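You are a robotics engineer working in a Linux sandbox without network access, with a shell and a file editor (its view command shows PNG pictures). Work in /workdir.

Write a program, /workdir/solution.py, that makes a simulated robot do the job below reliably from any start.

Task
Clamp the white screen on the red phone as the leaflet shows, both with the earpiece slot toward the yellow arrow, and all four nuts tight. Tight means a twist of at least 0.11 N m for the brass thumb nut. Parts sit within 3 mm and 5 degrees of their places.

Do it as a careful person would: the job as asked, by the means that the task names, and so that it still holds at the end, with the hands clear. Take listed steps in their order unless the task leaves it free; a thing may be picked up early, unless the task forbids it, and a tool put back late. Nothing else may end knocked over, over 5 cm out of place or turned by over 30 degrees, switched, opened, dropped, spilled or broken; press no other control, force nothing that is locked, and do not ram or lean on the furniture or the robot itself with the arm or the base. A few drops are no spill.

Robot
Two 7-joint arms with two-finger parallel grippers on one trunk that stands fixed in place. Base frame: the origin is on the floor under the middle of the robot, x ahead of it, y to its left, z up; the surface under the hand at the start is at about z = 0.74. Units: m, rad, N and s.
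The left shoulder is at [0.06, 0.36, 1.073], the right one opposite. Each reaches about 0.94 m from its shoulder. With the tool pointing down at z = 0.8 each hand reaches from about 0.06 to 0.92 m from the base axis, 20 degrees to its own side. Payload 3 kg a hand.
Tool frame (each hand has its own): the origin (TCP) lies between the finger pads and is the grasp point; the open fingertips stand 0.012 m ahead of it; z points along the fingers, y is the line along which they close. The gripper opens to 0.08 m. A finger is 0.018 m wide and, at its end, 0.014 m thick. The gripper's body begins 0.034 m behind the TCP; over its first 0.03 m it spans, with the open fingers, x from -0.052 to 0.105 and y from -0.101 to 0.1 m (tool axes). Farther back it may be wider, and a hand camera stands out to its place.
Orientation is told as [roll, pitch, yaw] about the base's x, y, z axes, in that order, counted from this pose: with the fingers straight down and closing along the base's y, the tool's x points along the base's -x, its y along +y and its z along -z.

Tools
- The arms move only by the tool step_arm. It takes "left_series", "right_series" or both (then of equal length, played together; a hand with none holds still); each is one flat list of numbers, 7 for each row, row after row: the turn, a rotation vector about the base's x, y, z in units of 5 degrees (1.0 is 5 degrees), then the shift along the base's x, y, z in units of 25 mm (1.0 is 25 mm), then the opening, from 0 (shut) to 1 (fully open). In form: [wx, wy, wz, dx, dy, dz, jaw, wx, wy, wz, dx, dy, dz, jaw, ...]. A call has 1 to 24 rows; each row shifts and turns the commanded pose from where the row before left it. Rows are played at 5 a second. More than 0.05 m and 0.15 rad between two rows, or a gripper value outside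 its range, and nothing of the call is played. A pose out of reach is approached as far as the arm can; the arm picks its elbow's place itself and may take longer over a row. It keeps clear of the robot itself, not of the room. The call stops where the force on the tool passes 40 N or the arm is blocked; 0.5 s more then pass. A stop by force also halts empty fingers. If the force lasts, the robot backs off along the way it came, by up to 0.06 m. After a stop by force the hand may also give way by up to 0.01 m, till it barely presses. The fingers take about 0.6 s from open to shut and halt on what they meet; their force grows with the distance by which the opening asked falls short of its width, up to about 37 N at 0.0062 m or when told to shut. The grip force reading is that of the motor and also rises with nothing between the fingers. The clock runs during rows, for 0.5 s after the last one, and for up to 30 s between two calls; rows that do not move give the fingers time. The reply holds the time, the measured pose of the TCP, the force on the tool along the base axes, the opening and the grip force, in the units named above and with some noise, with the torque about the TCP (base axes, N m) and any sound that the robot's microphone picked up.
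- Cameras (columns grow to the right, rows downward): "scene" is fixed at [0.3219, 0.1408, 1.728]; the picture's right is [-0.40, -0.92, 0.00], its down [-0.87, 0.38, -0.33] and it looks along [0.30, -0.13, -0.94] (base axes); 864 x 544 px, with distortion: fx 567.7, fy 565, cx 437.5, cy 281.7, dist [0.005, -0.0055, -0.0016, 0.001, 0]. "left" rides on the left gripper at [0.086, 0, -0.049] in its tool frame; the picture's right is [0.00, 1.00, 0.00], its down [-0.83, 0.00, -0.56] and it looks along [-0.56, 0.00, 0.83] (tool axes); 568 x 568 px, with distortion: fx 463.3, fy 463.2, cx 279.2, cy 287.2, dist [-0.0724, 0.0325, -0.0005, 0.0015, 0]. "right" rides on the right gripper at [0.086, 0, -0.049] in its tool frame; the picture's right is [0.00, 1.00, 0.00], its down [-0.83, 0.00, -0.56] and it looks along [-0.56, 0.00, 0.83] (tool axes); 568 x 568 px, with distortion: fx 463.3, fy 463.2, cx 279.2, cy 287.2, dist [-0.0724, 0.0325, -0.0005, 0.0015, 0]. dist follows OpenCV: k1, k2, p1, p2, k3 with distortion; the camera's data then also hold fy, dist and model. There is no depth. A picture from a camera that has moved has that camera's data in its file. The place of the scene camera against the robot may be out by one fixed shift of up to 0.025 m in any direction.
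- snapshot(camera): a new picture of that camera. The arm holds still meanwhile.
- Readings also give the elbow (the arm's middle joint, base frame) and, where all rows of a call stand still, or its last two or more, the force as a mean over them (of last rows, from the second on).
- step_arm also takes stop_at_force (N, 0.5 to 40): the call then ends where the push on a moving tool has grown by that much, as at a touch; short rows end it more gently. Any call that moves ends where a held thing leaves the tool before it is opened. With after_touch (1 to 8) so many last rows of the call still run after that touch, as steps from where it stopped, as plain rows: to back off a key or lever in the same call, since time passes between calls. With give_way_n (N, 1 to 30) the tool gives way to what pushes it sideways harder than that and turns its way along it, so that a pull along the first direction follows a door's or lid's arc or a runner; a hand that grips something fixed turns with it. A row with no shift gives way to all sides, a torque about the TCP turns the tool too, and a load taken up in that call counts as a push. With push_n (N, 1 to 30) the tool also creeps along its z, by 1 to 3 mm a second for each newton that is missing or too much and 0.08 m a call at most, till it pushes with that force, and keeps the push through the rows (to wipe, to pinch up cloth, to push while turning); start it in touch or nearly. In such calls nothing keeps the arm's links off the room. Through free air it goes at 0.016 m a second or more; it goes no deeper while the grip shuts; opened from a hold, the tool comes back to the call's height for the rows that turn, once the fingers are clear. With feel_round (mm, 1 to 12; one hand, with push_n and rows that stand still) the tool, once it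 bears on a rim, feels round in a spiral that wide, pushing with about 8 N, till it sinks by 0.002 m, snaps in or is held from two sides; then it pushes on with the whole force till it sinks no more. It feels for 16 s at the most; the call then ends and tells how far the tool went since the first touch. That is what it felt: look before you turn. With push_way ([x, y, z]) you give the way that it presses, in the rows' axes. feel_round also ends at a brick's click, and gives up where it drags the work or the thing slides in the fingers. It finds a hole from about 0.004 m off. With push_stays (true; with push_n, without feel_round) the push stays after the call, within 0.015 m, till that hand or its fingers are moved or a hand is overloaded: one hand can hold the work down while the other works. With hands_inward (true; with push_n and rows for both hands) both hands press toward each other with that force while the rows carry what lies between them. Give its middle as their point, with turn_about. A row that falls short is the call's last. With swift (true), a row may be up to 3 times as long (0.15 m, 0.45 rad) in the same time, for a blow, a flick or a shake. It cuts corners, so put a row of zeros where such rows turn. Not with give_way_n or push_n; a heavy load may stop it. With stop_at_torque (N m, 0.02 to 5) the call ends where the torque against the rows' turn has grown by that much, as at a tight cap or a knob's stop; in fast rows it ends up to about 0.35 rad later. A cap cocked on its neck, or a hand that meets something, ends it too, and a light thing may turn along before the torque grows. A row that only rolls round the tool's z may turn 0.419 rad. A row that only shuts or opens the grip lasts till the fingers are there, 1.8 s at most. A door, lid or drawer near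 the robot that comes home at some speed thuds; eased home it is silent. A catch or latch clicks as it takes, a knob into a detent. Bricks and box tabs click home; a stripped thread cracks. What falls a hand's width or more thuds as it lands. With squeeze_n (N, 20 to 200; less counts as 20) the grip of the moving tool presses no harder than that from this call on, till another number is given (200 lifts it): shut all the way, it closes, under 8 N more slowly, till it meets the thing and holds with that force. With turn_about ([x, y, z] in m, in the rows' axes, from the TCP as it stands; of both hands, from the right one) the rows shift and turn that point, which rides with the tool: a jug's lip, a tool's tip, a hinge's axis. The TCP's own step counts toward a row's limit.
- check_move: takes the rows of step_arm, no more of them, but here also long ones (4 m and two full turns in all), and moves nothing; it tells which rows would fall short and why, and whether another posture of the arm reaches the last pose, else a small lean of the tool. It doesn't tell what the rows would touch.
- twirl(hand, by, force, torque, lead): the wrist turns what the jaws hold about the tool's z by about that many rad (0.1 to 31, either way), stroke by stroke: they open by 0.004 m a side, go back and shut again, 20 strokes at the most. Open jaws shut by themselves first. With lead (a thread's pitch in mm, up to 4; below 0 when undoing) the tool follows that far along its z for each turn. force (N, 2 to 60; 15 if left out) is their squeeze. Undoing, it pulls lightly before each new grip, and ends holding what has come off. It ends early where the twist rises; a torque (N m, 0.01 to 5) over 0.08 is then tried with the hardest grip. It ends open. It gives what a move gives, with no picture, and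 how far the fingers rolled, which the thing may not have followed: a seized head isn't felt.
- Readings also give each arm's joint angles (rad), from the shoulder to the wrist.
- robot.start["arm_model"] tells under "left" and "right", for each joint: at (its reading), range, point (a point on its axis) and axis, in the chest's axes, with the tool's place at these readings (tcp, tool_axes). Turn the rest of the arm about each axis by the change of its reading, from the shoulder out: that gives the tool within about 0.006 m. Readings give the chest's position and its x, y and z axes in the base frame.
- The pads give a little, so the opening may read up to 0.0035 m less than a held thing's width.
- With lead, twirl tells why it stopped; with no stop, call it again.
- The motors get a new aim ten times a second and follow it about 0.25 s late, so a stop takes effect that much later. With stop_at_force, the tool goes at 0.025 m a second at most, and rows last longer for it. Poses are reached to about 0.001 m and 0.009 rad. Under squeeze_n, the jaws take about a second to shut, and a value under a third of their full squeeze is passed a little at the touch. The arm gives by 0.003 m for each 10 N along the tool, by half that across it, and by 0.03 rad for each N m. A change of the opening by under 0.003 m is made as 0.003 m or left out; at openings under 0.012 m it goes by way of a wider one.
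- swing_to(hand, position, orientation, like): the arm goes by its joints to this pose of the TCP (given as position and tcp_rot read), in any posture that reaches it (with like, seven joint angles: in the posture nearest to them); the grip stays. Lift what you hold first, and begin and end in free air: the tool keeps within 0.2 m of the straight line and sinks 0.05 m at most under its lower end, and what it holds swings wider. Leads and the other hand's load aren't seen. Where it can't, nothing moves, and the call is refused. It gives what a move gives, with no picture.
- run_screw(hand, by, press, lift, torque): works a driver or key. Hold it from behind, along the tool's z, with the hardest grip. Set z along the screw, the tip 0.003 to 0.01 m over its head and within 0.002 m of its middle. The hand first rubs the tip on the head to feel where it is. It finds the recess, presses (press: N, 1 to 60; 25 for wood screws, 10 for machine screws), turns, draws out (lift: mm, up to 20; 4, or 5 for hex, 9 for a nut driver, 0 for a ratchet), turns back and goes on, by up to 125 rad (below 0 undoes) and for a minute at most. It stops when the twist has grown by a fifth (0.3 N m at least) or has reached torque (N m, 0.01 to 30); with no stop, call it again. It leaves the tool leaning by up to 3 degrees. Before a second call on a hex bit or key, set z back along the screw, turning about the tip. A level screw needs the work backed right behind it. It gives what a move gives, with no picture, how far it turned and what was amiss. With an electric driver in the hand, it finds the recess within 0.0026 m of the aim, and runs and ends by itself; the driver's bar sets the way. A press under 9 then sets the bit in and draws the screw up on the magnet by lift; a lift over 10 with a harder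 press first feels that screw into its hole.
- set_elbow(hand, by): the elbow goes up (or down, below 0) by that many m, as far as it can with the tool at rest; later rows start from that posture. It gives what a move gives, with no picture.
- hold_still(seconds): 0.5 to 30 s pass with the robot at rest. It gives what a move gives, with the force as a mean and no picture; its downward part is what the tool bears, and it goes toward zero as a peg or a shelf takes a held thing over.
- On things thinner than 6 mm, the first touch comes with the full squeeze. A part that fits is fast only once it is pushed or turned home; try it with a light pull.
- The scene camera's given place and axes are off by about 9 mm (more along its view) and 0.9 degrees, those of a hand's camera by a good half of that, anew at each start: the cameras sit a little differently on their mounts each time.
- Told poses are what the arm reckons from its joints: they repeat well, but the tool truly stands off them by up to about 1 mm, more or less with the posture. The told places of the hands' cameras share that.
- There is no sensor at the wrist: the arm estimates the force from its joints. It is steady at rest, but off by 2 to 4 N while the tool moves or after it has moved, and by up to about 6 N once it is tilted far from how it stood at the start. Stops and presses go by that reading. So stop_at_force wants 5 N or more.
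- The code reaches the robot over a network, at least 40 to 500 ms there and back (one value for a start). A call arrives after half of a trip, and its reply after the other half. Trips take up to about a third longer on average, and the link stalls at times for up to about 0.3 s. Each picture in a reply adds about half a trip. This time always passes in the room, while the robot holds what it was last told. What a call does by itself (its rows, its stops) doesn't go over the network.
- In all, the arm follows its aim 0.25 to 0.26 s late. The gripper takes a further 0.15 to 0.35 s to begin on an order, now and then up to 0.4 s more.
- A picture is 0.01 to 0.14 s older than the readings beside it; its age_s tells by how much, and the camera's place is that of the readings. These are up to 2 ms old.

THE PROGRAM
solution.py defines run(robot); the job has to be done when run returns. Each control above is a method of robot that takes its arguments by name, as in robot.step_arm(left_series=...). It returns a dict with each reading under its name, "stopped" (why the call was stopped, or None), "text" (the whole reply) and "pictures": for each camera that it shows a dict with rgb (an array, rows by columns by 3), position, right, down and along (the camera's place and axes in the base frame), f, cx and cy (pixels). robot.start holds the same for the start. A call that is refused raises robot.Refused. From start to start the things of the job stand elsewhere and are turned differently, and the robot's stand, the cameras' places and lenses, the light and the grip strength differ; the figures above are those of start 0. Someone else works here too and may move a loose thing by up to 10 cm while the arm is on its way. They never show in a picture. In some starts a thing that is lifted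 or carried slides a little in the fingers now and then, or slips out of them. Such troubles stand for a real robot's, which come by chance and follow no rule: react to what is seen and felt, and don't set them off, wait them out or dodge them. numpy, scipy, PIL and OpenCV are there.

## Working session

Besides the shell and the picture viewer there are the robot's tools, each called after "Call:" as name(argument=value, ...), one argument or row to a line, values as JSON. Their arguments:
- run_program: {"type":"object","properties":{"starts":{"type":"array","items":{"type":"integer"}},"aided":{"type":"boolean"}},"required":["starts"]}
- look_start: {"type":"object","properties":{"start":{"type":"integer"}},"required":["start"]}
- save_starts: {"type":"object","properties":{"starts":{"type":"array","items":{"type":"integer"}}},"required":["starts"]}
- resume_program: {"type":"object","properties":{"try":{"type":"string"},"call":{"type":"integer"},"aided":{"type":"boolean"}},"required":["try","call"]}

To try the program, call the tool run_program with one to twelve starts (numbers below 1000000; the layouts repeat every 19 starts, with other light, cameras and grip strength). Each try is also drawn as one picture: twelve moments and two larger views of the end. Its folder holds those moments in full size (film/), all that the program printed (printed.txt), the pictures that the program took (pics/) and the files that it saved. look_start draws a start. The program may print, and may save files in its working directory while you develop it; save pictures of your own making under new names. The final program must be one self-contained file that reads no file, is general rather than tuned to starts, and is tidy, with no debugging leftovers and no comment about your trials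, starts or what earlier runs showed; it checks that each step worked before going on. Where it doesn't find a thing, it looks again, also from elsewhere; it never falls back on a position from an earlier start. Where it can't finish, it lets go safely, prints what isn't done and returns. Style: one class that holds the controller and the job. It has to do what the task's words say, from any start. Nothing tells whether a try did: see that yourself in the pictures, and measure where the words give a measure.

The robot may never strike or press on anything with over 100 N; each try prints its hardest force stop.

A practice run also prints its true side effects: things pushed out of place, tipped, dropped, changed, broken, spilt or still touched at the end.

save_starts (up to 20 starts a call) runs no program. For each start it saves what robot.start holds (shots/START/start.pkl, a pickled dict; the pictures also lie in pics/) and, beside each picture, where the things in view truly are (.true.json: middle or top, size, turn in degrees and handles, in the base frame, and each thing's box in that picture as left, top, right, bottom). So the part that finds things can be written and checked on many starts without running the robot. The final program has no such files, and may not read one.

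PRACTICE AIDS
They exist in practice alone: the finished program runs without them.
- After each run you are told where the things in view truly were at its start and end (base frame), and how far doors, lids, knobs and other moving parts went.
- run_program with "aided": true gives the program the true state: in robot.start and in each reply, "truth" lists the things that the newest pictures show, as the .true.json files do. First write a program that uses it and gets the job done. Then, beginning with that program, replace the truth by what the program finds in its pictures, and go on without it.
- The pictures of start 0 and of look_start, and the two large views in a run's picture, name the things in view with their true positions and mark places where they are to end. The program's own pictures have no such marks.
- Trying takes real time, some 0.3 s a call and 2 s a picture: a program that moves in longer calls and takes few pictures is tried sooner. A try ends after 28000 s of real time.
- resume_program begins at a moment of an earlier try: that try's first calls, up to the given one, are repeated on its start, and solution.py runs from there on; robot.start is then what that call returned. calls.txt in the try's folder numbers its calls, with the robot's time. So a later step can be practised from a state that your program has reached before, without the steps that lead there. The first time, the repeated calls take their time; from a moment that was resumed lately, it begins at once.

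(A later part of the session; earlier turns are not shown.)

```bash
cd /workdir && ls dev dev/src && wc -l dev/src/* && cat dev/src/a_head* dev/src/a2_shapes* dev/src/b_motion*
```

```text
dev:
__pycache__
a.png
b.png
build.py
cal0.npy
collect.py
ed.py
fit0.py
lib0.py
m0.png
m1.png
m2.png
m3.png
m4.png
mont.py
off.py
resume.py
show.py
src
src_014
src_015
src_016
src_019
src_021
t1.py
t10.py
t11.py
t12.py
t13.py
t14.py
t15.py
t16.py
t17.py
t18.py
t19.py
t2.py
t20.py
t21.py
t3.py
t4.py
t5.py
t6.py
t7.py
t8.py
t9.py
trace.py
truth.py

dev/src:
a2_shapes.py
a_head.py
b_motion.py
c_view.py
d_fit.py
e_spot.py
f_measure.py
g_plan.py
h_job.py
   70 dev/src/a2_shapes.py
  223 dev/src/a_head.py
  263 dev/src/b_motion.py
   49 dev/src/c_view.py
   85 dev/src/d_fit.py
   92 dev/src/e_spot.py
  286 dev/src/f_measure.py
  266 dev/src/g_plan.py
  456 dev/src/h_job.py
 1790 total
"""Clamp the white screen on the red phone, as the leaflet shows.

The layers go into the clamp in the leaflet's order, the two bars go over the
studs, and the four thumb nuts are run down and then tightened crosswise.
Every place comes from the cameras. Poses are 4 x 4 matrices in the base frame;
a box is a pose with its half sizes. The clamp's own frame has x along its
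length, y away from the robot and z up from the top of the work board.
"""
from functools import partial
from itertools import product
from types import SimpleNamespace

import cv2
import numpy as np
from scipy.spatial.transform import Rotation

# The robot. SIDE is the sign of each arm's y.
SIDE = {"left": 1, "right": -1}
SHOULDER = np.array([0.06, 0.36, 1.073])
ARM_LENGTH, WRIST_BACK, WRIST_ASIDE = 0.7194, 0.207, 0.088
WRIST_MIDDLE, WRIST_RANGE = 0.785, 2.5
TIP, FULL_GAP, MOST_LEAN = 0.012, 0.08, 0.95
# A place for the left tool with the elbow right over the shoulder, and an arm's joint angles there.
EASY_PLACE, EASY_JOINTS = np.array([0.565, 0.2, 1.02]), [0.3, 0.0, 0.0, 2.2, 0.0, 0.93, 0.3]
# The middle of the bench in front of it.
BENCH = np.array([0.68, 0.0, 0.74])
UP = np.array([0.0, 0.0, 1.0])
DOWN = np.diag([-1.0, 1.0, -1.0, 1.0])
# Gripper body, its plug, the camera and the flange: x, y and z limits in the tool frame.
HAND = [(-0.030, 0.030, -0.103, 0.103, -0.100, -0.032),
        (-0.054, 0.000, -0.022, 0.022, -0.100, -0.033),
        (0.000, 0.106, -0.022, 0.022, -0.120, -0.033),
        (-0.052, 0.052, -0.052, 0.052, -0.250, -0.100)]

# The parts: x along the length (toward the earpiece), z up.
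LAYERS = ("green pad", "phone", "screen", "orange pad", "plate")
SIZE = {"green pad": (0.124, 0.058, 0.005), "phone": (0.124, 0.058, 0.008),
        "screen": (0.121, 0.055, 0.003), "orange pad": (0.124, 0.058, 0.005),
        "plate": (0.124, 0.058, 0.008), "bar": (0.104, 0.016, 0.009),
        "nut": (0.0236, 0.0236, 0.015), "clamp": (0.180, 0.112, 0.014)}
GENTLE = ("green pad", "phone", "screen", "orange pad")
COUNT = {**dict.fromkeys(LAYERS, 1), "bar": 2, "nut": 4}
COLLAR_RADIUS, COLLAR_HEIGHT = 0.007, 0.004
# Rectangles printed on a part's top: from x, to x, half width.
MARKINGS = {"phone": [(-0.0369, 0.0195, 0.0206), (0.0246, 0.0467, 0.0207), (0.0493, 0.0546, 0.008),
                      (-0.0571, 0.0571, 0.0245)],
            "screen": [(-0.0453, 0.0445, 0.0243)]}
# How a thing looks against the grey bench: nested rectangles, each given by its inset and
# its colour as (brightness, red over green, green over blue), in logarithms.
LOOKS = {"clamp": [(0, 0, (0.0, -0.3, -0.4))],
         "green pad": [(0, 0, (0.0, -0.6, 0.45))],
         "orange pad": [(0, 0, (0.0, 0.6, 0.85))],
         "phone": [(0, 0, (0.0, 0.6, 0.2)), (0.003, 0.003, (0.45, 0.1, 0.25)),
                   (0.018, 0.008, (-0.1, -0.1, 0.1))],
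         "screen": [(0, 0, (0.45, 0, 0)), (0.0155, 0.0035, (-0.8, 0, 0))],
         "plate": [(0, 0, (0.35, 0, 0))],
         "bar": [(0, 0, (-0.55, 0, 0))],
         "nut": [(0, 0, (0.0, 0.2, 0.9))]}
# The least and the most of a part's top that is green, that is yellow and that is black.
SHARES = {"green pad": ((0.6, 0, 0), (1, 0.3, 0.3)), "orange pad": ((0, 0.6, 0), (0.3, 1, 0.3)),
          "phone": ((0.06, 0, 0), (0.4, 0.3, 1)), "screen": ((0, 0, 0.1), (0.06, 0.3, 1)),
          "plate": ((0, 0, 0), (0.06, 0.3, 0.2)), "bar": ((0, 0, 0.4), (0.2, 0.3, 1)),
          "nut": ((0, 0.5, 0), (0.3, 1, 0.4))}
# What tells a thing's front end: its place along x, and the colour that it has more of.
FRONT_MARK = {"clamp": (0.079, (0, 1, 1)), "phone": (0.052, (-1, 0, 0)), "screen": (0.0525, (-1, 0, 0))}
TO_TINTS = np.array([[1 / 3, 1, 0], [1 / 3, -1, 1], [1 / 3, 0, -1]], "f4")

# The fixture, in the clamp's frame.
BOARD_THICKNESS = 0.006
BOARD = (-0.34, 0.34, -0.17, 0.35, -0.1, 0.0)
TABLE = (-2.0, 2.0, -2.0, 2.0, -0.1, -BOARD_THICKNESS)
# A patch to search: its middle, and its half size along the base's axes.
WHOLE_BENCH = (0, -0.06), (0.31, 0.42)
PALE_CLOTH = (-0.285, -0.015, -0.385, -0.17, -0.1, 0.0)
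NEXT_STATION = (0.44, 0.9, -0.15, 0.5, -0.1, 0.09)
RIB_ASIDE, RIB_HEIGHT = 0.04, 0.008
STUDS = [(-0.036, -0.042), (0.036, 0.042), (0.036, -0.042), (-0.036, 0.042)]
SHOULDER_TOP, STUD_TOP, GUIDE_TOP = 0.042, 0.062, 0.038
STACK_TOP = SIZE["clamp"][2] + sum(SIZE[kind][2] for kind in LAYERS)
LEAFLET_FOOT, LEAFLET_HALF_WIDTH, LEAFLET_SLANT, LEAFLET_LEAN = 0.1525, 0.21, 0.282, 0.35

# The thread: a nut set on its stud sinks to THREAD_START, then runs down by LEAD mm a turn.
THREAD_START, LEAD, NUT_HOLD = 0.057, 1.0, 0.009
# Twists in N m: that of a nut that bears, and those that make it tight, with a margin over the 0.11 asked.
SNUG, TIGHT = 0.06, (0.2, 0.17, 0.15)

# The share of an outline that pictures must bear out.
SURE, LIKELY, FAINT = 0.48, 0.33, 0.25
ATTEMPTS = 24


def pose(position=(0, 0, 0), turn=(0, 0, 0)):
    """Poses from positions and rotation vectors (one or many)."""
    position, turn = np.broadcast_arrays(np.array(position, float), np.array(turn, float))
    out = np.zeros(position.shape[:-1] + (4, 4))
    out[..., :3, :3] = Rotation.from_rotvec(turn.copy()).as_matrix()
    out[..., :3, 3] = position
    out[..., 3, 3] = 1
    return out


def heading(yaw, pitch=0.0, roll=0.0):
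    """Tool orientations, counted from fingers down and closing along y."""
    angles = np.stack(np.broadcast_arrays(roll, pitch, yaw), -1)
    return pose(turn=Rotation.from_euler("xyz", angles).as_rotvec()) @ DOWN


def shifted(poses, by):
    out = poses.copy()
    out[..., :3, 3] += by
    return out


def carried(frame, points):
    """Points of a frame, in the frame's parent."""
    return np.asarray(points) @ frame[:3, :3].T + frame[:3, 3]


def turn_of(poses):
    return Rotation.from_matrix(poses[..., :3, :3]).as_rotvec()


def yaw_of(place):
    return np.arctan2(place[1, 0], place[0, 0])


def length(vectors):
    return np.linalg.norm(vectors, axis=-1)


def unit(vectors):
    return vectors / np.maximum(length(vectors), 1e-9)[..., None]


def dot(a, b):
    return np.sum(a * b, -1)


def angle_between(a, b):
    return np.arccos(np.clip(dot(unit(a), unit(b)), -1, 1))


def swing(a, b):
    """The shortest rotation vector that takes direction a to direction b."""
    return unit(np.cross(a, b)) * angle_between(a, b)[..., None]


def wrapped(angle):
    return (angle + np.pi) % (2 * np.pi) - np.pi


def block(limits, frame=np.eye(4)):
    """A box from its x, y and z limits in a frame."""
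    low, high = np.reshape(limits, (3, 2)).T
    return frame @ pose((low + high) / 2), (high - low) / 2


def separation(pose_a, half_a, pose_b, half_b):
    """Gaps between pairs of boxes along their best separating axis; below 0 they overlap."""
    r = pose_a[:, :3, :3].transpose(0, 2, 1) @ pose_b[:, :3, :3]
    t = np.einsum("nji,nj->ni", pose_a[:, :3, :3], pose_b[:, :3, 3] - pose_a[:, :3, 3])
    q = np.abs(r)
    faces_a = np.abs(t) - half_a - np.einsum("nij,nj->ni", q, half_b)
    faces_b = np.abs(np.einsum("ni,nij->nj", t, r)) - half_b - np.einsum("ni,nij->nj", half_a, q)
    i, j = [1, 2, 0], [2, 0, 1]
    edges = (np.abs(t[:, j, None] * r[:, i] - t[:, i, None] * r[:, j])
             - half_a[:, i, None] * q[:, j] - half_a[:, j, None] * q[:, i]
             - half_b[:, None, i] * q[:, :, j] - half_b[:, None, j] * q[:, :, i])
    edges = np.where(q < 0.999, edges / np.sqrt(np.maximum(1 - r * r, 1e-3)), -1.0)
    return np.max([faces_a.max(1), faces_b.max(1), edges.max((1, 2))], 0)


def room(poses, half, boxes, enough=0.03):
    """The least gap between a box at each of the poses and the other boxes."""
    others, halves = np.array([b[0] for b in boxes]), np.array([b[1] for b in boxes])
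    half = np.broadcast_to(half, (len(poses), 3))
    extent = np.einsum("nij,nj->ni", np.abs(poses[:, :3, :3]), half)
    extents = np.einsum("nij,nj->ni", np.abs(others[:, :3, :3]), halves)
    near = [np.abs(poses[:, i, 3, None] - others[:, i, 3]) - extent[:, i, None] < extents[:, i] + enough for i in range(3)]
    a, b = np.nonzero(near[0] & near[1] & near[2])
    out = np.full(len(poses), enough)
    np.minimum.at(out, a, separation(poses[a], half[a], others[b], halves[b]))
    return out


def gap_under(kind, place, boxes, most=0.012):
    """How far a part at a pose could sink before it meets one of the boxes."""
    drops = np.arange(-0.008, most, 0.00025)
    half = np.array(SIZE[kind]) / 2 - (0.002, 0.002, 0)
    free = room(pose(np.outer(-drops, UP)) @ place, half, boxes, 0.001) > 0
    return drops[-1 if free.all() else np.argmin(free)]


def steady(kind, place, boxes):
    """Whether a level part is borne on every side of its middle."""
    half, sides = np.array(SIZE[kind]) / 2, np.array([(1, 0, 0), (-1, 0, 0), (0, 1, 0), (0, -1, 0)])
    halves = shifted(place @ pose(0.55 * sides * half), -0.001 * UP)
    return room(halves, half * (1 - 0.55 * np.abs(sides)), boxes).max() < 0


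def laid_flat(kind, place, boxes, leeway):
    """The pose, levelled and set on what is under it, if no end of the part moves more than the leeway; else None."""
    flat = pose(place[:3, 3], yaw_of(place) * UP) @ pose(turn=(np.pi * (place[2, 2] < 0), 0, 0))
    gap = gap_under(kind, flat, boxes)
    level = abs(place[2, 2]) > 0.9 and np.all(np.abs(place[2, :2]) * SIZE[kind][:2] < leeway)
    return shifted(flat, -gap * UP) if level and abs(gap) < leeway else None


def blocked(origin, points, boxes):
    """Whether a box lies on each line from the origin to the points."""
    ways = points - origin
    directions = unit(ways)
    hit = np.zeros(len(points), bool)
    for frame, half in boxes:
        middle = frame[:3, 3] - origin
        near = np.flatnonzero(middle @ middle - (directions @ middle) ** 2 < half @ half)
        start, way = -middle @ frame[:3, :3], ways[near] @ frame[:3, :3] + 1e-12
        one, two = (-half - start) / way, (half - start) / way
        enter, leave = np.minimum(one, two).max(1), np.maximum(one, two).min(1)
        hit[near] |= (enter < leave) & (enter < 1) & (leave > 0)
    return hit


def stress_of(kind):
    """How much each tint counts in telling a thing: brightness little, where colour will do."""
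    return np.array([1 if any(tint[0] for *_, tint in LOOKS[kind]) else 0.2, 1, 1], "f4")


def template(kind, x, y, border):
    """A thing's tints, less their mean, at points of its top's plane, and which points lie on it or its border."""
    half = np.array(SIZE[kind]) / 2
    u, v = (np.hypot(x, y),) * 2 if kind == "nut" else (np.abs(x), np.abs(y))
    window = ((u < half[0] + border) & (v < half[1] + border)).astype("f4")
    pattern = np.zeros(x.shape + (3,), "f4")
    for inset_x, inset_y, tint in LOOKS[kind]:
        pattern[(u < half[0] - inset_x) & (v < half[1] - inset_y)] = tint * stress_of(kind)
    return (pattern - pattern[window > 0].mean(0)) * window[..., None], window


def outline(kind):
    """Points on a thing's edges, each with its tangent and the normals of its two faces."""
    rows = []
    half = np.array(SIZE[kind]) / 2

    def line(a, b, one=UP, two=UP, spacing=0.005):
        a, b = np.array(a, float), np.array(b, float)
        count = max(int(length(b - a) / spacing), 2)
        rows.extend((a + (b - a) * (i + 0.5) / count, unit(b - a), one, two) for i in range(count))

    def polygon(corners, z):
        for a, b in zip(corners, corners[1:] + corners[:1]):
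            line((*a, z), (*b, z), spacing=0.004)

    def ring(centre, radius, face, count, wall=True):
        for angle in np.arange(count) * 2 * np.pi / count:
            out = np.array([np.cos(angle), np.sin(angle), 0])
            rows.append((centre + radius * out, np.cross(UP, out), face * UP, out if wall else face * UP))

    def wall(centre, radius, heights):
        for angle, z in product(np.arange(24) * np.pi / 12, heights):
            one, out, two = (np.array([np.cos(a), np.sin(a), 0]) for a in angle + np.array([-1, 0, 1]) * np.pi / 24)
            rows.append((centre + radius * out + z * UP, UP, one, two))

    if kind == "nut":
        waist = COLLAR_HEIGHT - half[2]
        ring(half[2] * UP, half[0], 1, 24)
        ring(waist * UP, half[0], -1, 24)
        wall(0 * UP, half[0], np.linspace(waist + 0.002, half[2] - 0.002, 3))
        ring(-half[2] * UP, COLLAR_RADIUS, -1, 16)
        wall(0 * UP, COLLAR_RADIUS, (waist - 0.002,))
        for face in (1, -1):
            ring(face * half[2] * UP, 0.0032, face, 12, wall=False)
        return np.array(rows)

    middle = half[2] * UP if kind == "clamp" else 0 * UP
    rounded = 0.001 if kind == "bar" else 0.008
    axes = np.eye(3)
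    for run, one, two in ((0, 1, 2), (1, 0, 2), (2, 0, 1))[:3 if kind == "bar" else 2]:
        for a, b in product((-1, 1), repeat=2):
            centre = middle + a * half[one] * axes[one] + b * half[two] * axes[two]
            way = (half[run] - rounded) * axes[run]
            line(centre - way, centre + way, a * axes[one], b * axes[two], 0.007 if run == 0 else 0.002)
    if kind == "bar":
        for x, face in product((-0.042, 0.042), (1, -1)):
            ring(np.array([x, 0, face * half[2]]), 0.004, face, 16, wall=False)
    if kind == "clamp":
        for x, y in STUDS:
            ring(np.array([x, y, SHOULDER_TOP]), 0.0065, 1, 16, wall=False)
    for x0, x1, y in MARKINGS.get(kind, ()):
        polygon([(x0, -y), (x1, -y), (x1, y), (x0, y)], half[2])
    return np.array(rows)


class ScreenClampJob:
    """The controller and the job."""

    def __init__(self, robot):
        self.robot = robot
        self.state = robot.start
        self.hand = None
        self.aim = {hand: self.tool(hand) for hand in SIDE}
        self.gap = dict.fromkeys(SIDE, FULL_GAP)
        self.mount = {hand: np.linalg.inv(self.tool(hand))
                      @ self.told_place(robot.start["pictures"][hand]) for hand in SIDE}
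        self.lens = {camera: np.eye(4) for camera in (*SIDE, "scene")}
        self.outlines = {kind: outline(kind) for kind in LOOKS}
        # A scene camera that looks in from one side has an arm in its way; the hands' cameras then stand in for it.
        self.overhead = angle_between(robot.start["pictures"]["scene"]["position"] - BENCH, UP) < 0.52
        self.clamp = None
        self.clamp_for = {}
        self.nudge = np.eye(4)
        self.arrow = np.zeros(3)
        self.leaflet = pose((0, LEAFLET_FOOT, 0))
        self.parts = []
        self.rests = {}
        self.held = None
        self.dropped = None
        self.attempts = 0
        self.chance = np.random.default_rng(0)

    # ---------------------------------------------------------------- the room

    def floor(self):
        return [block(BOARD, self.clamp), block(TABLE, self.clamp)]

    @staticmethod
    def floor_height(points):
        """The height of the bare bench under points of the clamp's frame."""
        x, y = points[..., 0], points[..., 1]
        return np.where((x > BOARD[0]) & (x < BOARD[1]) & (y > BOARD[2]) & (y < BOARD[3]), 0, -BOARD_THICKNESS)

    def leaflet_boxes(self):
        foot = self.clamp @ self.leaflet
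        wide = LEAFLET_HALF_WIDTH + 0.004
        span = 2 * LEAFLET_SLANT * np.sin(LEAFLET_LEAN)
        return [block((-wide, wide, -0.002, 0.05, 0, LEAFLET_SLANT + 0.005),
                      foot @ pose(turn=(-LEAFLET_LEAN, 0, 0))),
                block((-wide, wide, -0.05, 0.002, 0, LEAFLET_SLANT + 0.005),
                      foot @ pose((0, span, 0), (LEAFLET_LEAN, 0, 0)))]

    def clamp_boxes(self):
        limits = [(-0.09, 0.09, -0.056, 0.056, 0, SIZE["clamp"][2])]
        for x, y in STUDS:
            limits.append((x - 0.0065, x + 0.0065, y - 0.0065, y + 0.0065, 0, SHOULDER_TOP))
            limits.append((x - 0.003, x + 0.003, y - 0.003, y + 0.003, 0, STUD_TOP))
            for xs, ys in (((0.0626, 0.0676), (0.0203, 0.0296)), ((0.0533, 0.0626), (0.0296, 0.0346))):
                limits.append((*np.sort(np.sign(x) * np.array(xs)),
                               *np.sort(np.sign(y) * np.array(ys)), 0, GUIDE_TOP))
        return [block(limit, self.clamp @ self.nudge) for limit in limits]

    def part_box(self, part, margin=0.0):
        """A part's box; the poses of parts are kept in the clamp's frame."""
        return self.clamp @ part.pose, np.array(SIZE[part.kind]) / 2 + margin

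    def others(self, *but):
        return [part for part in self.parts
                if part.pose is not None and not any(part is other for other in (self.held, *but))]

    def screens(self, part, above=-0.0005):
        """What hides a part from a camera, or must not be taken for it; other parts count that far above their tops."""
        kind = part and part.kind
        return self.leaflet_boxes() + self.clamp_boxes() + [
            self.part_box(other, (0.004, 0.004, 0.004 if other.kind == kind else above)) for other in self.others(part)]

    def obstacles(self, but=None, nor=None):
        """The boxes that a hand must keep off while it deals with a part; the two of the floor come first."""
        ribs = [block((x - 0.005, x + 0.005, -0.026, 0.026, 0, RIB_HEIGHT), self.clamp @ rest)
                for rest in self.rests.values() for x in (-RIB_ASIDE, RIB_ASIDE)]
        snags = [(self.clamp @ place, half) for place, half in but.snags] if but else []
        return (self.floor() + self.leaflet_boxes() + self.clamp_boxes() + ribs + snags
                + [self.part_box(part) for part in self.others(but, nor)] + [block(NEXT_STATION, self.clamp)])

    # ----------------------------------------------------------------- the arms

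    def tool(self, hand=None):
        """The measured pose of a hand's tool."""
        hand = hand or self.hand
        roll, pitch, yaw = self.state[hand + "_tcp_rot"]
        return shifted(heading(yaw, pitch, roll), self.state[hand + "_position"])

    def reading(self, name):
        return np.array(self.state[f"{self.hand}_{name}"])

    @staticmethod
    def posture(hand, tools):
        """For tool poses: the wrist's place, the reach to spare, the yaw, the lean and the last joint."""
        shoulder = SHOULDER * (1, SIDE[hand], 1)
        axis = tools[..., :3, 2]
        flange = tools[..., :3, 3] - WRIST_BACK * axis - shoulder
        wrist = flange - WRIST_ASIDE * unit(flange - axis * dot(flange, axis)[..., None])
        lean = swing(-UP, axis)
        upright = pose(turn=-lean) @ tools @ DOWN
        middle = np.arctan2(flange[..., 1], flange[..., 0]) - SIDE[hand] * WRIST_MIDDLE
        twist = wrapped(np.arctan2(upright[..., 1, 0], upright[..., 0, 0]) - middle)
        return SimpleNamespace(wrist=wrist + shoulder, spare=ARM_LENGTH - length(wrist),
                               yaw=middle + twist, lean=lean, twist=twist)

    def reaches(self, hand, tools, spare=0.002):
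        arm = self.posture(hand, tools)
        return (arm.spare > spare) & (np.abs(arm.twist) < WRIST_RANGE)

    @staticmethod
    def fingers(tools, gap):
        """The boxes of the two finger tips and then of the two finger roots."""
        return [(tools @ pose(np.multiply.outer(side * (gap + thick) / 2, (0, 1, 0)) + (0, 0, (back + front) / 2)),
                 np.array([wide, thick, front - back]) / 2)
                for wide, thick, back, front in ((0.018, 0.014, -0.008, TIP), (0.022, 0.026, -0.034, -0.008))
                for side in (-1, 1)]

    def hand_room(self, hand, tools, gap, boxes):
        """The least gap to the boxes at each tool pose: that of the finger tips and that of the rest."""
        solids = self.fingers(tools, gap) + [(tools @ frame, half) for frame, half in map(block, HAND)]
        solids.append((pose(self.posture(hand, tools).wrist), np.full(3, 0.06)))
        gaps = [room(frames, half, boxes, 0.016) for frames, half in solids]
        return np.min(gaps[:2], 0), np.min(gaps[2:], 0)

    def between(self, hand, start, end, step):
        """Tool poses from start to end, turning the way that the wrist can."""
        one, two = self.posture(hand, start), self.posture(hand, end)
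        turn = abs(two.yaw - one.yaw) + length(two.lean - one.lean)
        count = int(max(length(end[:3, 3] - start[:3, 3]) / step, turn / 0.13)) + 1
        share = np.arange(1, count + 1)[:, None] / count
        place = start[:3, 3] + share * (end[:3, 3] - start[:3, 3])
        return (pose(place, one.lean + share * (two.lean - one.lean))
                @ heading(one.yaw + share[:, 0] * (two.yaw - one.yaw)))

    def along(self, hand, corners, step):
        return np.concatenate([self.between(hand, a, b, step) for a, b in zip(corners, corners[1:])])

    def play(self, tools, **options):
        """Send the working hand through the poses; returns why it stopped, or None."""
        hand = self.hand
        for first in range(0, len(tools), 24):
            after = tools[first:first + 24]
            before = np.concatenate([self.aim[hand][None], after[:-1]])
            rows = np.column_stack([turn_of(after @ np.linalg.inv(before)) / np.radians(5),
                                    (after[:, :3, 3] - before[:, :3, 3]) / 0.025,
                                    np.full(len(after), self.gap[hand] / FULL_GAP)])
            self.state = self.robot.step_arm(**{hand + "_series": rows.ravel().tolist()}, **options)
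            self.aim[hand] = after[-1]
            if self.state["stopped"] or self.miss(after[-1]) > 0.0025:
                self.aim[hand] = self.tool()
            if self.held and ("left the tool" in (self.state["stopped"] or "") or self.reading("finger_gap") < 0.004):
                self.lose_held()
            if self.state["stopped"]:
                return self.state["stopped"]
        return None

    def lose_held(self):
        """The held part has slipped out: it is to be looked for under the hand."""
        part, self.held = self.held, None
        place = np.linalg.inv(self.clamp) @ self.tool() @ part.hold
        part.pose, part.measured = pose((*place[:2, 3], 0.02), yaw_of(place) * UP), False
        self.dropped = part
        raise RuntimeError(f"the {part.kind} slipped out")

    def miss(self, goal):
        """How far the tool is from a pose, with its turn counted at 5 cm."""
        tool = self.tool()
        return max(length(tool[:3, 3] - goal[:3, 3]), 0.05 * length(turn_of(tool @ np.linalg.inv(goal))))

    def move(self, *corners, step=0.035, **options):
        return self.play(self.along(self.hand, [self.aim[self.hand], *corners], step), **options)

    def free_move(self, *corners, step=0.035):
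        """A move that must meet nothing."""
        for _ in range(3):
            stopped = self.move(*corners, step=step)
            if stopped:
                raise RuntimeError(f"the {self.hand} arm stopped: {stopped}")
            if self.miss(corners[-1]) < 0.0025:
                return
            corners = corners[-1:]
        raise RuntimeError(f"the {self.hand} arm fell short")

    def settle(self, goal):
        """Work the last fraction of a millimetre off."""
        for _ in range(4):
            if self.miss(goal) < 0.0004:
                return
            tool, aim = self.tool(), self.aim[self.hand]
            aim = pose(aim[:3, 3] + 0.6 * (goal[:3, 3] - tool[:3, 3]),
                       0.6 * turn_of(goal @ np.linalg.inv(tool))) @ pose(turn=turn_of(aim))
            self.play(np.array([aim, aim]))
            self.aim[self.hand] = goal

    def set_gap(self, gap, **options):
        self.gap[self.hand] = min(gap, FULL_GAP)
        return self.play(np.array([self.aim[self.hand]] * 2), **options)

    def travel(self, goal):
        """Go up, across and on to the goal, by the lowest way that is clear."""
        hand, start, boxes = self.hand, self.aim[self.hand], self.obstacles()
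        best = None
        for height, back in product((0.04, 0.06, 0.09, 0.11, 0.14, 0.2)[0 if self.held else 2:], (0.0, 0.06, 0.14)):
            lifts = [self.clamp[2, 3] + height - end[2, 3] for end in (start, goal)]
            ends = [shifted(start, UP * max(lifts[0], 0)), shifted(goal, UP * (lifts[1] if self.held else max(lifts[1], 0)))]
            pulled = [shifted(end, -back * self.clamp[:3, 1]) for end in ends] if back else []
            corners = [ends[0], *pulled, ends[1]]
            tools = self.along(hand, corners, 0.02)
            clear = np.min(self.hand_room(hand, tools, self.reading("finger_gap") if self.held else self.gap[hand], boxes))
            if self.held:
                clear = min(clear, room(tools @ self.held.hold, np.array(SIZE[self.held.kind]) / 2, boxes).min())
            if self.posture(hand, tools).spare.min() < -0.003:
                clear -= 0.02
            if best is None or clear > best[0]:
                best = clear, corners
            if clear > 0.008:
                break
        self.free_move(*best[1], goal)

    def carry(self, goal):
        """Bring the held part over the clamp: low along the bench, then up, and in from the nearest open side."""
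        x, y, _ = carried(np.linalg.inv(self.clamp), (goal @ self.held.hold)[:3, 3])
        reach = 0.1 + SIZE[self.held.kind][0 if self.held.kind in LAYERS else 1] / 2
        ways = [(reach - x, 0, 0), (-reach - x, 0, 0), (0, -0.09 - y, 0)][:3 if self.held.kind == "nut" else 2]
        gates = np.array([shifted(goal, self.clamp[:3, :3] @ way) for way in ways])
        cost = self.strain(self.hand, gates, self.reading("finger_gap"), self.obstacles())
        cost = np.where(np.isfinite(cost), length(gates[:, :2, 3] - self.tool()[:2, 3]), np.inf)
        if np.isfinite(cost.min()):
            self.travel(gates[np.argmin(cost)])
            self.free_move(goal)
        else:
            self.travel(goal)

    def park(self, hand):
        """Take a hand out of the way of the other one and of the scene camera."""
        self.hand = hand
        home = shifted(heading(0.0), (0.42, 0.6 * SIDE[hand], 1.02))
        if self.clamp is None:
            self.free_move(home)
        else:
            self.travel(shifted(heading(0.0), (0.5, 0.3 * SIDE[hand], 0.95)))
            self.free_move(home)
        self.hand = None

    def use(self, hand):
        """Make a hand the working one."""
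        if self.hand != hand:
            if self.hand:
                self.park(self.hand)
            self.hand = hand
            self.clamp = self.clamp_for.get(hand, self.clamp)
        if self.clamp is not None and np.abs(self.reading("joint angles")[[0, 2]]).max() > 1.5:
            self.unwind()

    def unwind(self):
        """An arm that picks its own elbow can wind its shoulder up, which costs it reach: swing it back."""
        self.travel(shifted(heading(0.0), EASY_PLACE * (1, SIDE[self.hand], 1)))
        try:
            self.state = self.robot.swing_to(hand=self.hand, position=self.reading("position").tolist(),
                                             orientation=self.reading("tcp_rot").tolist(), like=EASY_JOINTS)
        except self.robot.Refused:
            self.state = self.robot.set_elbow(hand=self.hand, by=0.3)
        self.aim[self.hand] = self.tool()
```

```bash
cd /workdir && cat dev/src/c_view.py dev/src/d_fit.py dev/src/e_spot.py
```

```text
    # -------------------------------------------------------------- the cameras

    @staticmethod
    def told_place(shot):
        axes = np.array([shot["right"], shot["down"], shot["along"]]).T
        return pose(shot["position"], Rotation.from_matrix(axes).as_rotvec())

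    def picture(self, camera=None):
        camera = camera or self.hand
        shot = self.robot.snapshot(camera=camera)["pictures"][camera]
        view = SimpleNamespace(camera=camera, shot=shot, told=self.told_place(shot), fingers=[],
                               image=np.log(cv2.GaussianBlur(shot["rgb"].astype("f4"), (0, 0), 0.9) + 25))
        view.grey = np.median(view.image[::8, ::8], (0, 1))
        if camera in SIDE:
            view.tool = view.told @ np.linalg.inv(self.mount[camera])
            view.fingers = self.fingers(view.tool, self.state[camera + "_finger_gap"])
        return view

    def picture_from(self, goal):
        """Go and take a picture; it will do even if the arm falls short."""
        self.gap[self.hand] = FULL_GAP
        try:
            self.travel(goal)
        except RuntimeError:
            if self.state["stopped"]:
                raise
        return self.picture()

    def eye(self, view):
        """Where a picture was truly taken from."""
        return view.told @ self.lens[view.camera]

    def viewpoint(self, hand, target, distance, earlier=(), but=None):
        """A clear tool pose from which the camera sees the target, unlike the earlier ones."""
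        yaw, pitch = np.array(list(product(np.arange(24) * np.pi / 12, (-0.4, -0.15, 0.1, 0.3)))).T
        tools = heading(yaw, pitch)
        tools = shifted(tools, target - tools[:, :3, :3] @ carried(self.mount[hand], (0, 0, distance)))
        eyes = (tools @ self.mount[hand])[:, :3, 3]
        boxes = self.obstacles(but)
        good = self.reaches(hand, tools, 0.02) & (tools[:, 2, 3] > self.clamp[2, 3] + 0.075)
        good &= np.min(self.hand_room(hand, tools, FULL_GAP, boxes), 0) > 0.015
        arm, now = self.posture(hand, tools), self.posture(hand, self.aim[hand])
        cost = 0.15 * np.abs(arm.yaw - now.yaw) + np.abs(pitch - 0.15) + 0.1 * np.abs(arm.twist)
        for offset in ((0.015, 0, 0), (-0.015, 0, 0), (0, 0.015, 0), (0, -0.015, 0)):
            cost += 0.5 * blocked(target + offset + 0.008 * UP, eyes, boxes[2:])
        for view in earlier:
            cost += 4 * np.maximum(0.45 - angle_between(eyes - target, view.told[:3, 3] - target), 0)
        return tools[np.argmin(np.where(good, cost, np.inf))] if good.any() else None

    def pixels(self, view, points):
        eye, shot = self.eye(view), view.shot
        local = (points - eye[:3, 3]) @ eye[:3, :3]
        x, y = np.moveaxis(np.clip(local[..., :2] / np.maximum(local[..., 2:], 1e-3), -1.5, 1.5), -1, 0)
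        k1, k2, p1, p2, k3 = shot.get("dist", np.zeros(5))
        r = x * x + y * y
        gain = 1 + r * (k1 + r * (k2 + r * k3))
        u = shot["f"] * (x * gain + 2 * p1 * x * y + p2 * (r + 2 * x * x)) + shot["cx"]
        v = shot.get("fy", shot["f"]) * (y * gain + p1 * (r + 2 * y * y) + 2 * p2 * x * y) + shot["cy"]
        return u.astype("f4"), v.astype("f4")

    def colours(self, view, points):
        """The picture's log colours at a grid of points; nan outside the picture."""
        return cv2.remap(view.image, *self.pixels(view, points), cv2.INTER_LINEAR, borderValue=(np.nan,) * 3)

    def edges(self, view, kind, place, reach, boxes):
        """For each visible edge point of a thing: how far off the picture shows an edge."""
        eye = self.eye(view)[:3, 3]
        model = self.outlines[kind]
        local = carried(np.linalg.inv(place), eye)
        sight = unit(local - model[:, 0])
        one, two = dot(sight, model[:, 2]), dot(sight, model[:, 3])
        bend = dot(model[:, 2], model[:, 3])
        crease = (np.minimum(one, two) > 0) & (bend < 0.999)
        keep = (np.maximum(one, two) > 0.02) & ~(crease & (bend > 0.5))
        if kind == "nut":
            waist = COLLAR_HEIGHT - SIZE["nut"][2] / 2
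            passes = model[:, 0] + sight * ((waist - model[:, 0, 2]) / np.maximum(sight[:, 2], 1e-3))[:, None]
            keep &= (model[:, 0, 2] > waist - 1e-4) | (length(passes[:, :2]) > SIZE["nut"][0] / 2 + 0.0005)
        keep[0] |= not keep.any()
        points, tangents = carried(place, model[keep, 0]), model[keep, 1] @ place[:3, :3].T
        across = unit(np.cross(points - eye, tangents))
        pixel = length(points - eye) / view.shot["f"]
        span = int(min(reach / np.median(pixel), 80)) + 3
        steps = np.arange(-span, span + 1)
        profile = self.colours(view, points[:, None] + (steps * pixel[:, None])[..., None] * across[:, None])
        slope = length(profile[:, 2:] - profile[:, :-2])
        seen = np.isfinite(slope[:, span - 3:span + 2]).all(1) & ~blocked(eye, points, view.fingers + boxes)
        slope = np.nan_to_num(slope)
        before, here, after = slope[:, :-2], slope[:, 1:-1], slope[:, 2:]
        clear = (here >= before) * (here > after) * np.maximum(here - 0.02, 0) / (here + 0.08)
        best = np.argmax(clear * np.exp(-0.5 * (steps[2:-2] / (0.7 * span)) ** 2), 1)
        at = np.arange(len(best)), best
        fine = 0.5 * (after[at] - before[at]) / np.maximum(2 * here[at] - before[at] - after[at], 1e-6)
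        return SimpleNamespace(points=points, across=across, pixel=pixel, clear=clear[at],
                               offset=steps[2:-2][best] + np.clip(fine, -0.5, 0.5),
                               weight=np.where(crease[keep], 0.4, 1.0) * seen)

    def fit(self, kind, guess, views, leeway, reaches, boxes, lens_leeway=(1e-7,) * 6):
        """Draw a thing's outline onto the edges in the views; returns its pose and how well it fits.

        The leeway says how far it may turn about, and shift along, its own axes.
        With a lens leeway, the place of the views' camera is corrected as well.
        """
        place, camera = guess, views[0].camera
        stiffness = 1 / np.array([*leeway, *lens_leeway]) ** 2
        for reach in reaches:
            found = [self.edges(view, kind, place, reach, boxes) for view in views]
            slopes = np.vstack([
                np.hstack([sign * np.hstack([np.cross(f.points - frame[:3, 3], f.across) @ frame[:3, :3],
                                             f.across @ frame[:3, :3]])
                           for sign, frame in ((1, place), (-1, self.eye(view)))]) / f.pixel[:, None]
                for f, view in zip(found, views)])
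            offset = np.concatenate([f.offset for f in found])
            weight = np.concatenate([f.weight * f.clear for f in found])
            scale = max(0.3 * reach / np.median(found[0].pixel), 0.7)
            gone = np.linalg.inv(guess) @ place
            lens = self.lens[camera] if max(lens_leeway) > 1e-6 else np.eye(4)
            pull = stiffness * np.concatenate([turn_of(gone), gone[:3, 3], turn_of(lens), lens[:3, 3]])
            step = np.zeros(12)
            for widen in (3, 2, 1, 1):
                trust = weight / (1 + ((offset - slopes @ step) / (widen * scale)) ** 2) / (2 * scale) ** 2
                step = np.linalg.solve(slopes.T @ (slopes * trust[:, None]) + np.diag(stiffness),
                                       slopes.T @ (trust * offset) - pull)
            place = place @ pose(step[3:6], step[:3])
            self.lens[camera] = self.lens[camera] @ pose(step[9:], step[6:9])
        return place, self.support(kind, place, views, boxes)

    def support(self, kind, place, views, boxes):
        """The share of a thing's outline that the views bear out."""
        found = [self.edges(view, kind, place, 0.0006, boxes) for view in views]
        borne = sum(np.sum(f.weight * f.clear * np.exp(-0.5 * (f.offset / (0.8 + 0.0003 / f.pixel)) ** 2))
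                    for f in found)
        return borne / (sum(f.weight.sum() for f in found) + 10)

    def spot(self, view, kind, centre, half, boxes, count=1):
        """Search a level patch for a kind of thing; returns the best (score, pose) pairs."""
        cell = 0.002
        xs, ys = (np.arange(-h, h, cell) for h in half)
        grid = centre + np.stack([*np.meshgrid(xs, ys), np.zeros((len(ys), len(xs)))], -1)
        tints = self.colours(view, grid) @ TO_TINTS
        hidden = blocked(self.eye(view)[:3, 3], grid.reshape(-1, 3), view.fingers + boxes)
        valid = np.isfinite(tints).all(2) & ~hidden.reshape(grid.shape[:2])
        if valid.sum() < 100:
            return []
        tints = np.where(valid[..., None], tints - np.median(tints[valid], 0), 0).astype("f4") * stress_of(kind)
        if kind == "bar":
            filled = np.where(valid, tints[..., 0], -2).astype("f4")
            tints[..., 0] = -cv2.morphologyEx(filled, cv2.MORPH_BLACKHAT, np.ones((17, 17))) * valid
        size, border = np.array(SIZE[kind][:2]) / 2, 0.025 if kind == "clamp" else 0.009
        extent = int(length(size + border) / cell) + 1
        x, y = np.meshgrid(*[np.arange(-extent, extent + 1) * cell] * 2)
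        best, yaws = np.zeros(valid.shape), np.zeros(valid.shape)
        for yaw in np.arange(1 if kind == "nut" else 24) * np.pi / 24:
            pattern, window = template(kind, x * np.cos(yaw) + y * np.sin(yaw), y * np.cos(yaw) - x * np.sin(yaw), border)
            match = sum(cv2.filter2D(tints[..., c], -1, pattern[..., c]) for c in range(3))
            energy = (cv2.filter2D(dot(tints, tints), -1, window)
                      - np.sum(cv2.filter2D(tints, -1, window) ** 2, 2) / window.sum())
            power = np.sum(pattern ** 2)
            score = valid * match / np.sqrt(power * (np.maximum(energy, 0) + 0.04 * power))
            yaws[score > best] = yaw
            best = np.maximum(best, score)
        found = []
        for _ in range(count):
            at = np.unravel_index(np.argmax(best), best.shape)
            place = pose(grid[at], yaws[at] * UP)
            found.append((best[at], place))
            local = np.abs(carried(np.linalg.inv(place), grid)[..., :2])
            best = best * np.any(local > size + (0.8 * size[0], 0.006), -1)
        return found

    def home_in(self, kind, hit, views):
        """From a hit in the first view: the pose, at any height and lean, whose colours all views match best."""
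        half = np.array(SIZE[kind][:2]) / 2 + 0.008
        x, y = (self.chance.uniform(-1, 1, (400, 2)) * half).T
        pattern, window = template(kind, x, y, 0.008)
        pattern, points = pattern[window > 0], np.stack([x, y, 0 * x])[:, window > 0]
        power = np.mean(pattern ** 2)
        lean = {"nut": (0, 0, 0), "bar": (0, 0.25, 0.12)}.get(kind, (0.25, 0.2, 0.15))
        spread = np.diag(np.array([0.005, 0.005, 0.005, *lean]) ** 2)
        sight = unit(hit[:3, 3] - self.eye(views[0])[:3, 3])
        spread[:3, :3] += 0.02 ** 2 * np.outer(sight, sight)
        mean = np.zeros(6)
        for count in (1500,) * 3 + (500,) * 9:
            steps = self.chance.multivariate_normal(mean, spread, count)
            places = shifted(hit @ pose(turn=steps[:, 3:]), steps[:, :3])
            grid = (places[:, :3, :3] @ points + places[:, :3, 3:]).transpose(0, 2, 1)
            score = 0
            for view in views:
                tints = self.colours(view, grid) @ TO_TINTS * stress_of(kind)
                tints = np.nan_to_num(tints - np.nan_to_num(tints).sum(1, keepdims=True)
                                      / (np.isfinite(tints).sum(1, keepdims=True) + 1e-6))
                score += np.mean(tints * pattern, (1, 2)) / np.sqrt(power * (np.mean(tints ** 2, (1, 2)) + 0.04 * power))
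            best = steps[np.argsort(-score)[:40]]
            mean, spread = best.mean(0), 0.8 * np.cov(best.T) + 0.25 * spread
        return shifted(hit @ pose(turn=mean[3:]), mean[:3]) @ pose(-0.4 * SIZE[kind][2] * UP)

    def likeness(self, kind, place, views, boxes):
        """1 if all views show the colours of a kind of part at a pose; less if one is blind to it or they don't."""
        inner = np.array(SIZE[kind]) / 2 * ((0.9, 0.85, 1) if kind in LAYERS else (0.7, 0.4, 0))
        points = carried(place, inner * list(product(np.linspace(-1, 1, 24), np.linspace(-1, 1, 9), (1,))))
        shown = []
        for view in views:
            tints = (self.colours(view, points[None])[0] - view.grey) @ TO_TINTS
            shown.append(tints[np.isfinite(tints).all(1) & ~blocked(self.eye(view)[:3, 3], points, view.fingers + boxes)])
        light, red, yellow = np.vstack(shown).T
        if len(light) < 40:
            return 0.5
        shares = np.mean([(red < -0.2) & (yellow > 0.1), (red > 0) & (yellow > 0.4),
                          (light < -0.17) & (np.abs(red) < 0.17) & (np.abs(yellow) < 0.22)], 1)
        least, most = SHARES[kind]
        if np.any((shares < least) | (shares > most)):
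            return 0.5
        return 1.0 if min(map(len, shown)) > 30 else 0.7

    def front_forward(self, kind, place, views):
        """The pose, turned end for end if the views show the thing's front at its back."""
        if kind not in FRONT_MARK:
            return place
        x, tint = FRONT_MARK[kind]
        top = SIZE[kind][2] * (1 if kind == "clamp" else 0.5)
        patch = list(product((-0.002, -0.001, 0, 0.001, 0.002), (-0.004, -0.002, 0, 0.002, 0.004)))
        points = carried(place, [[(end * x + dx, dy, top) for dx, dy in patch] for end in (1, -1)])
        marks = np.array([self.colours(view, points) @ TO_TINTS @ tint for view in views])
        marks = np.sort(marks)[..., -len(patch) // 3:].mean(2)
        return place if np.nansum(marks[:, 0] - marks[:, 1]) >= 0 else place @ pose(turn=np.pi * UP)
```

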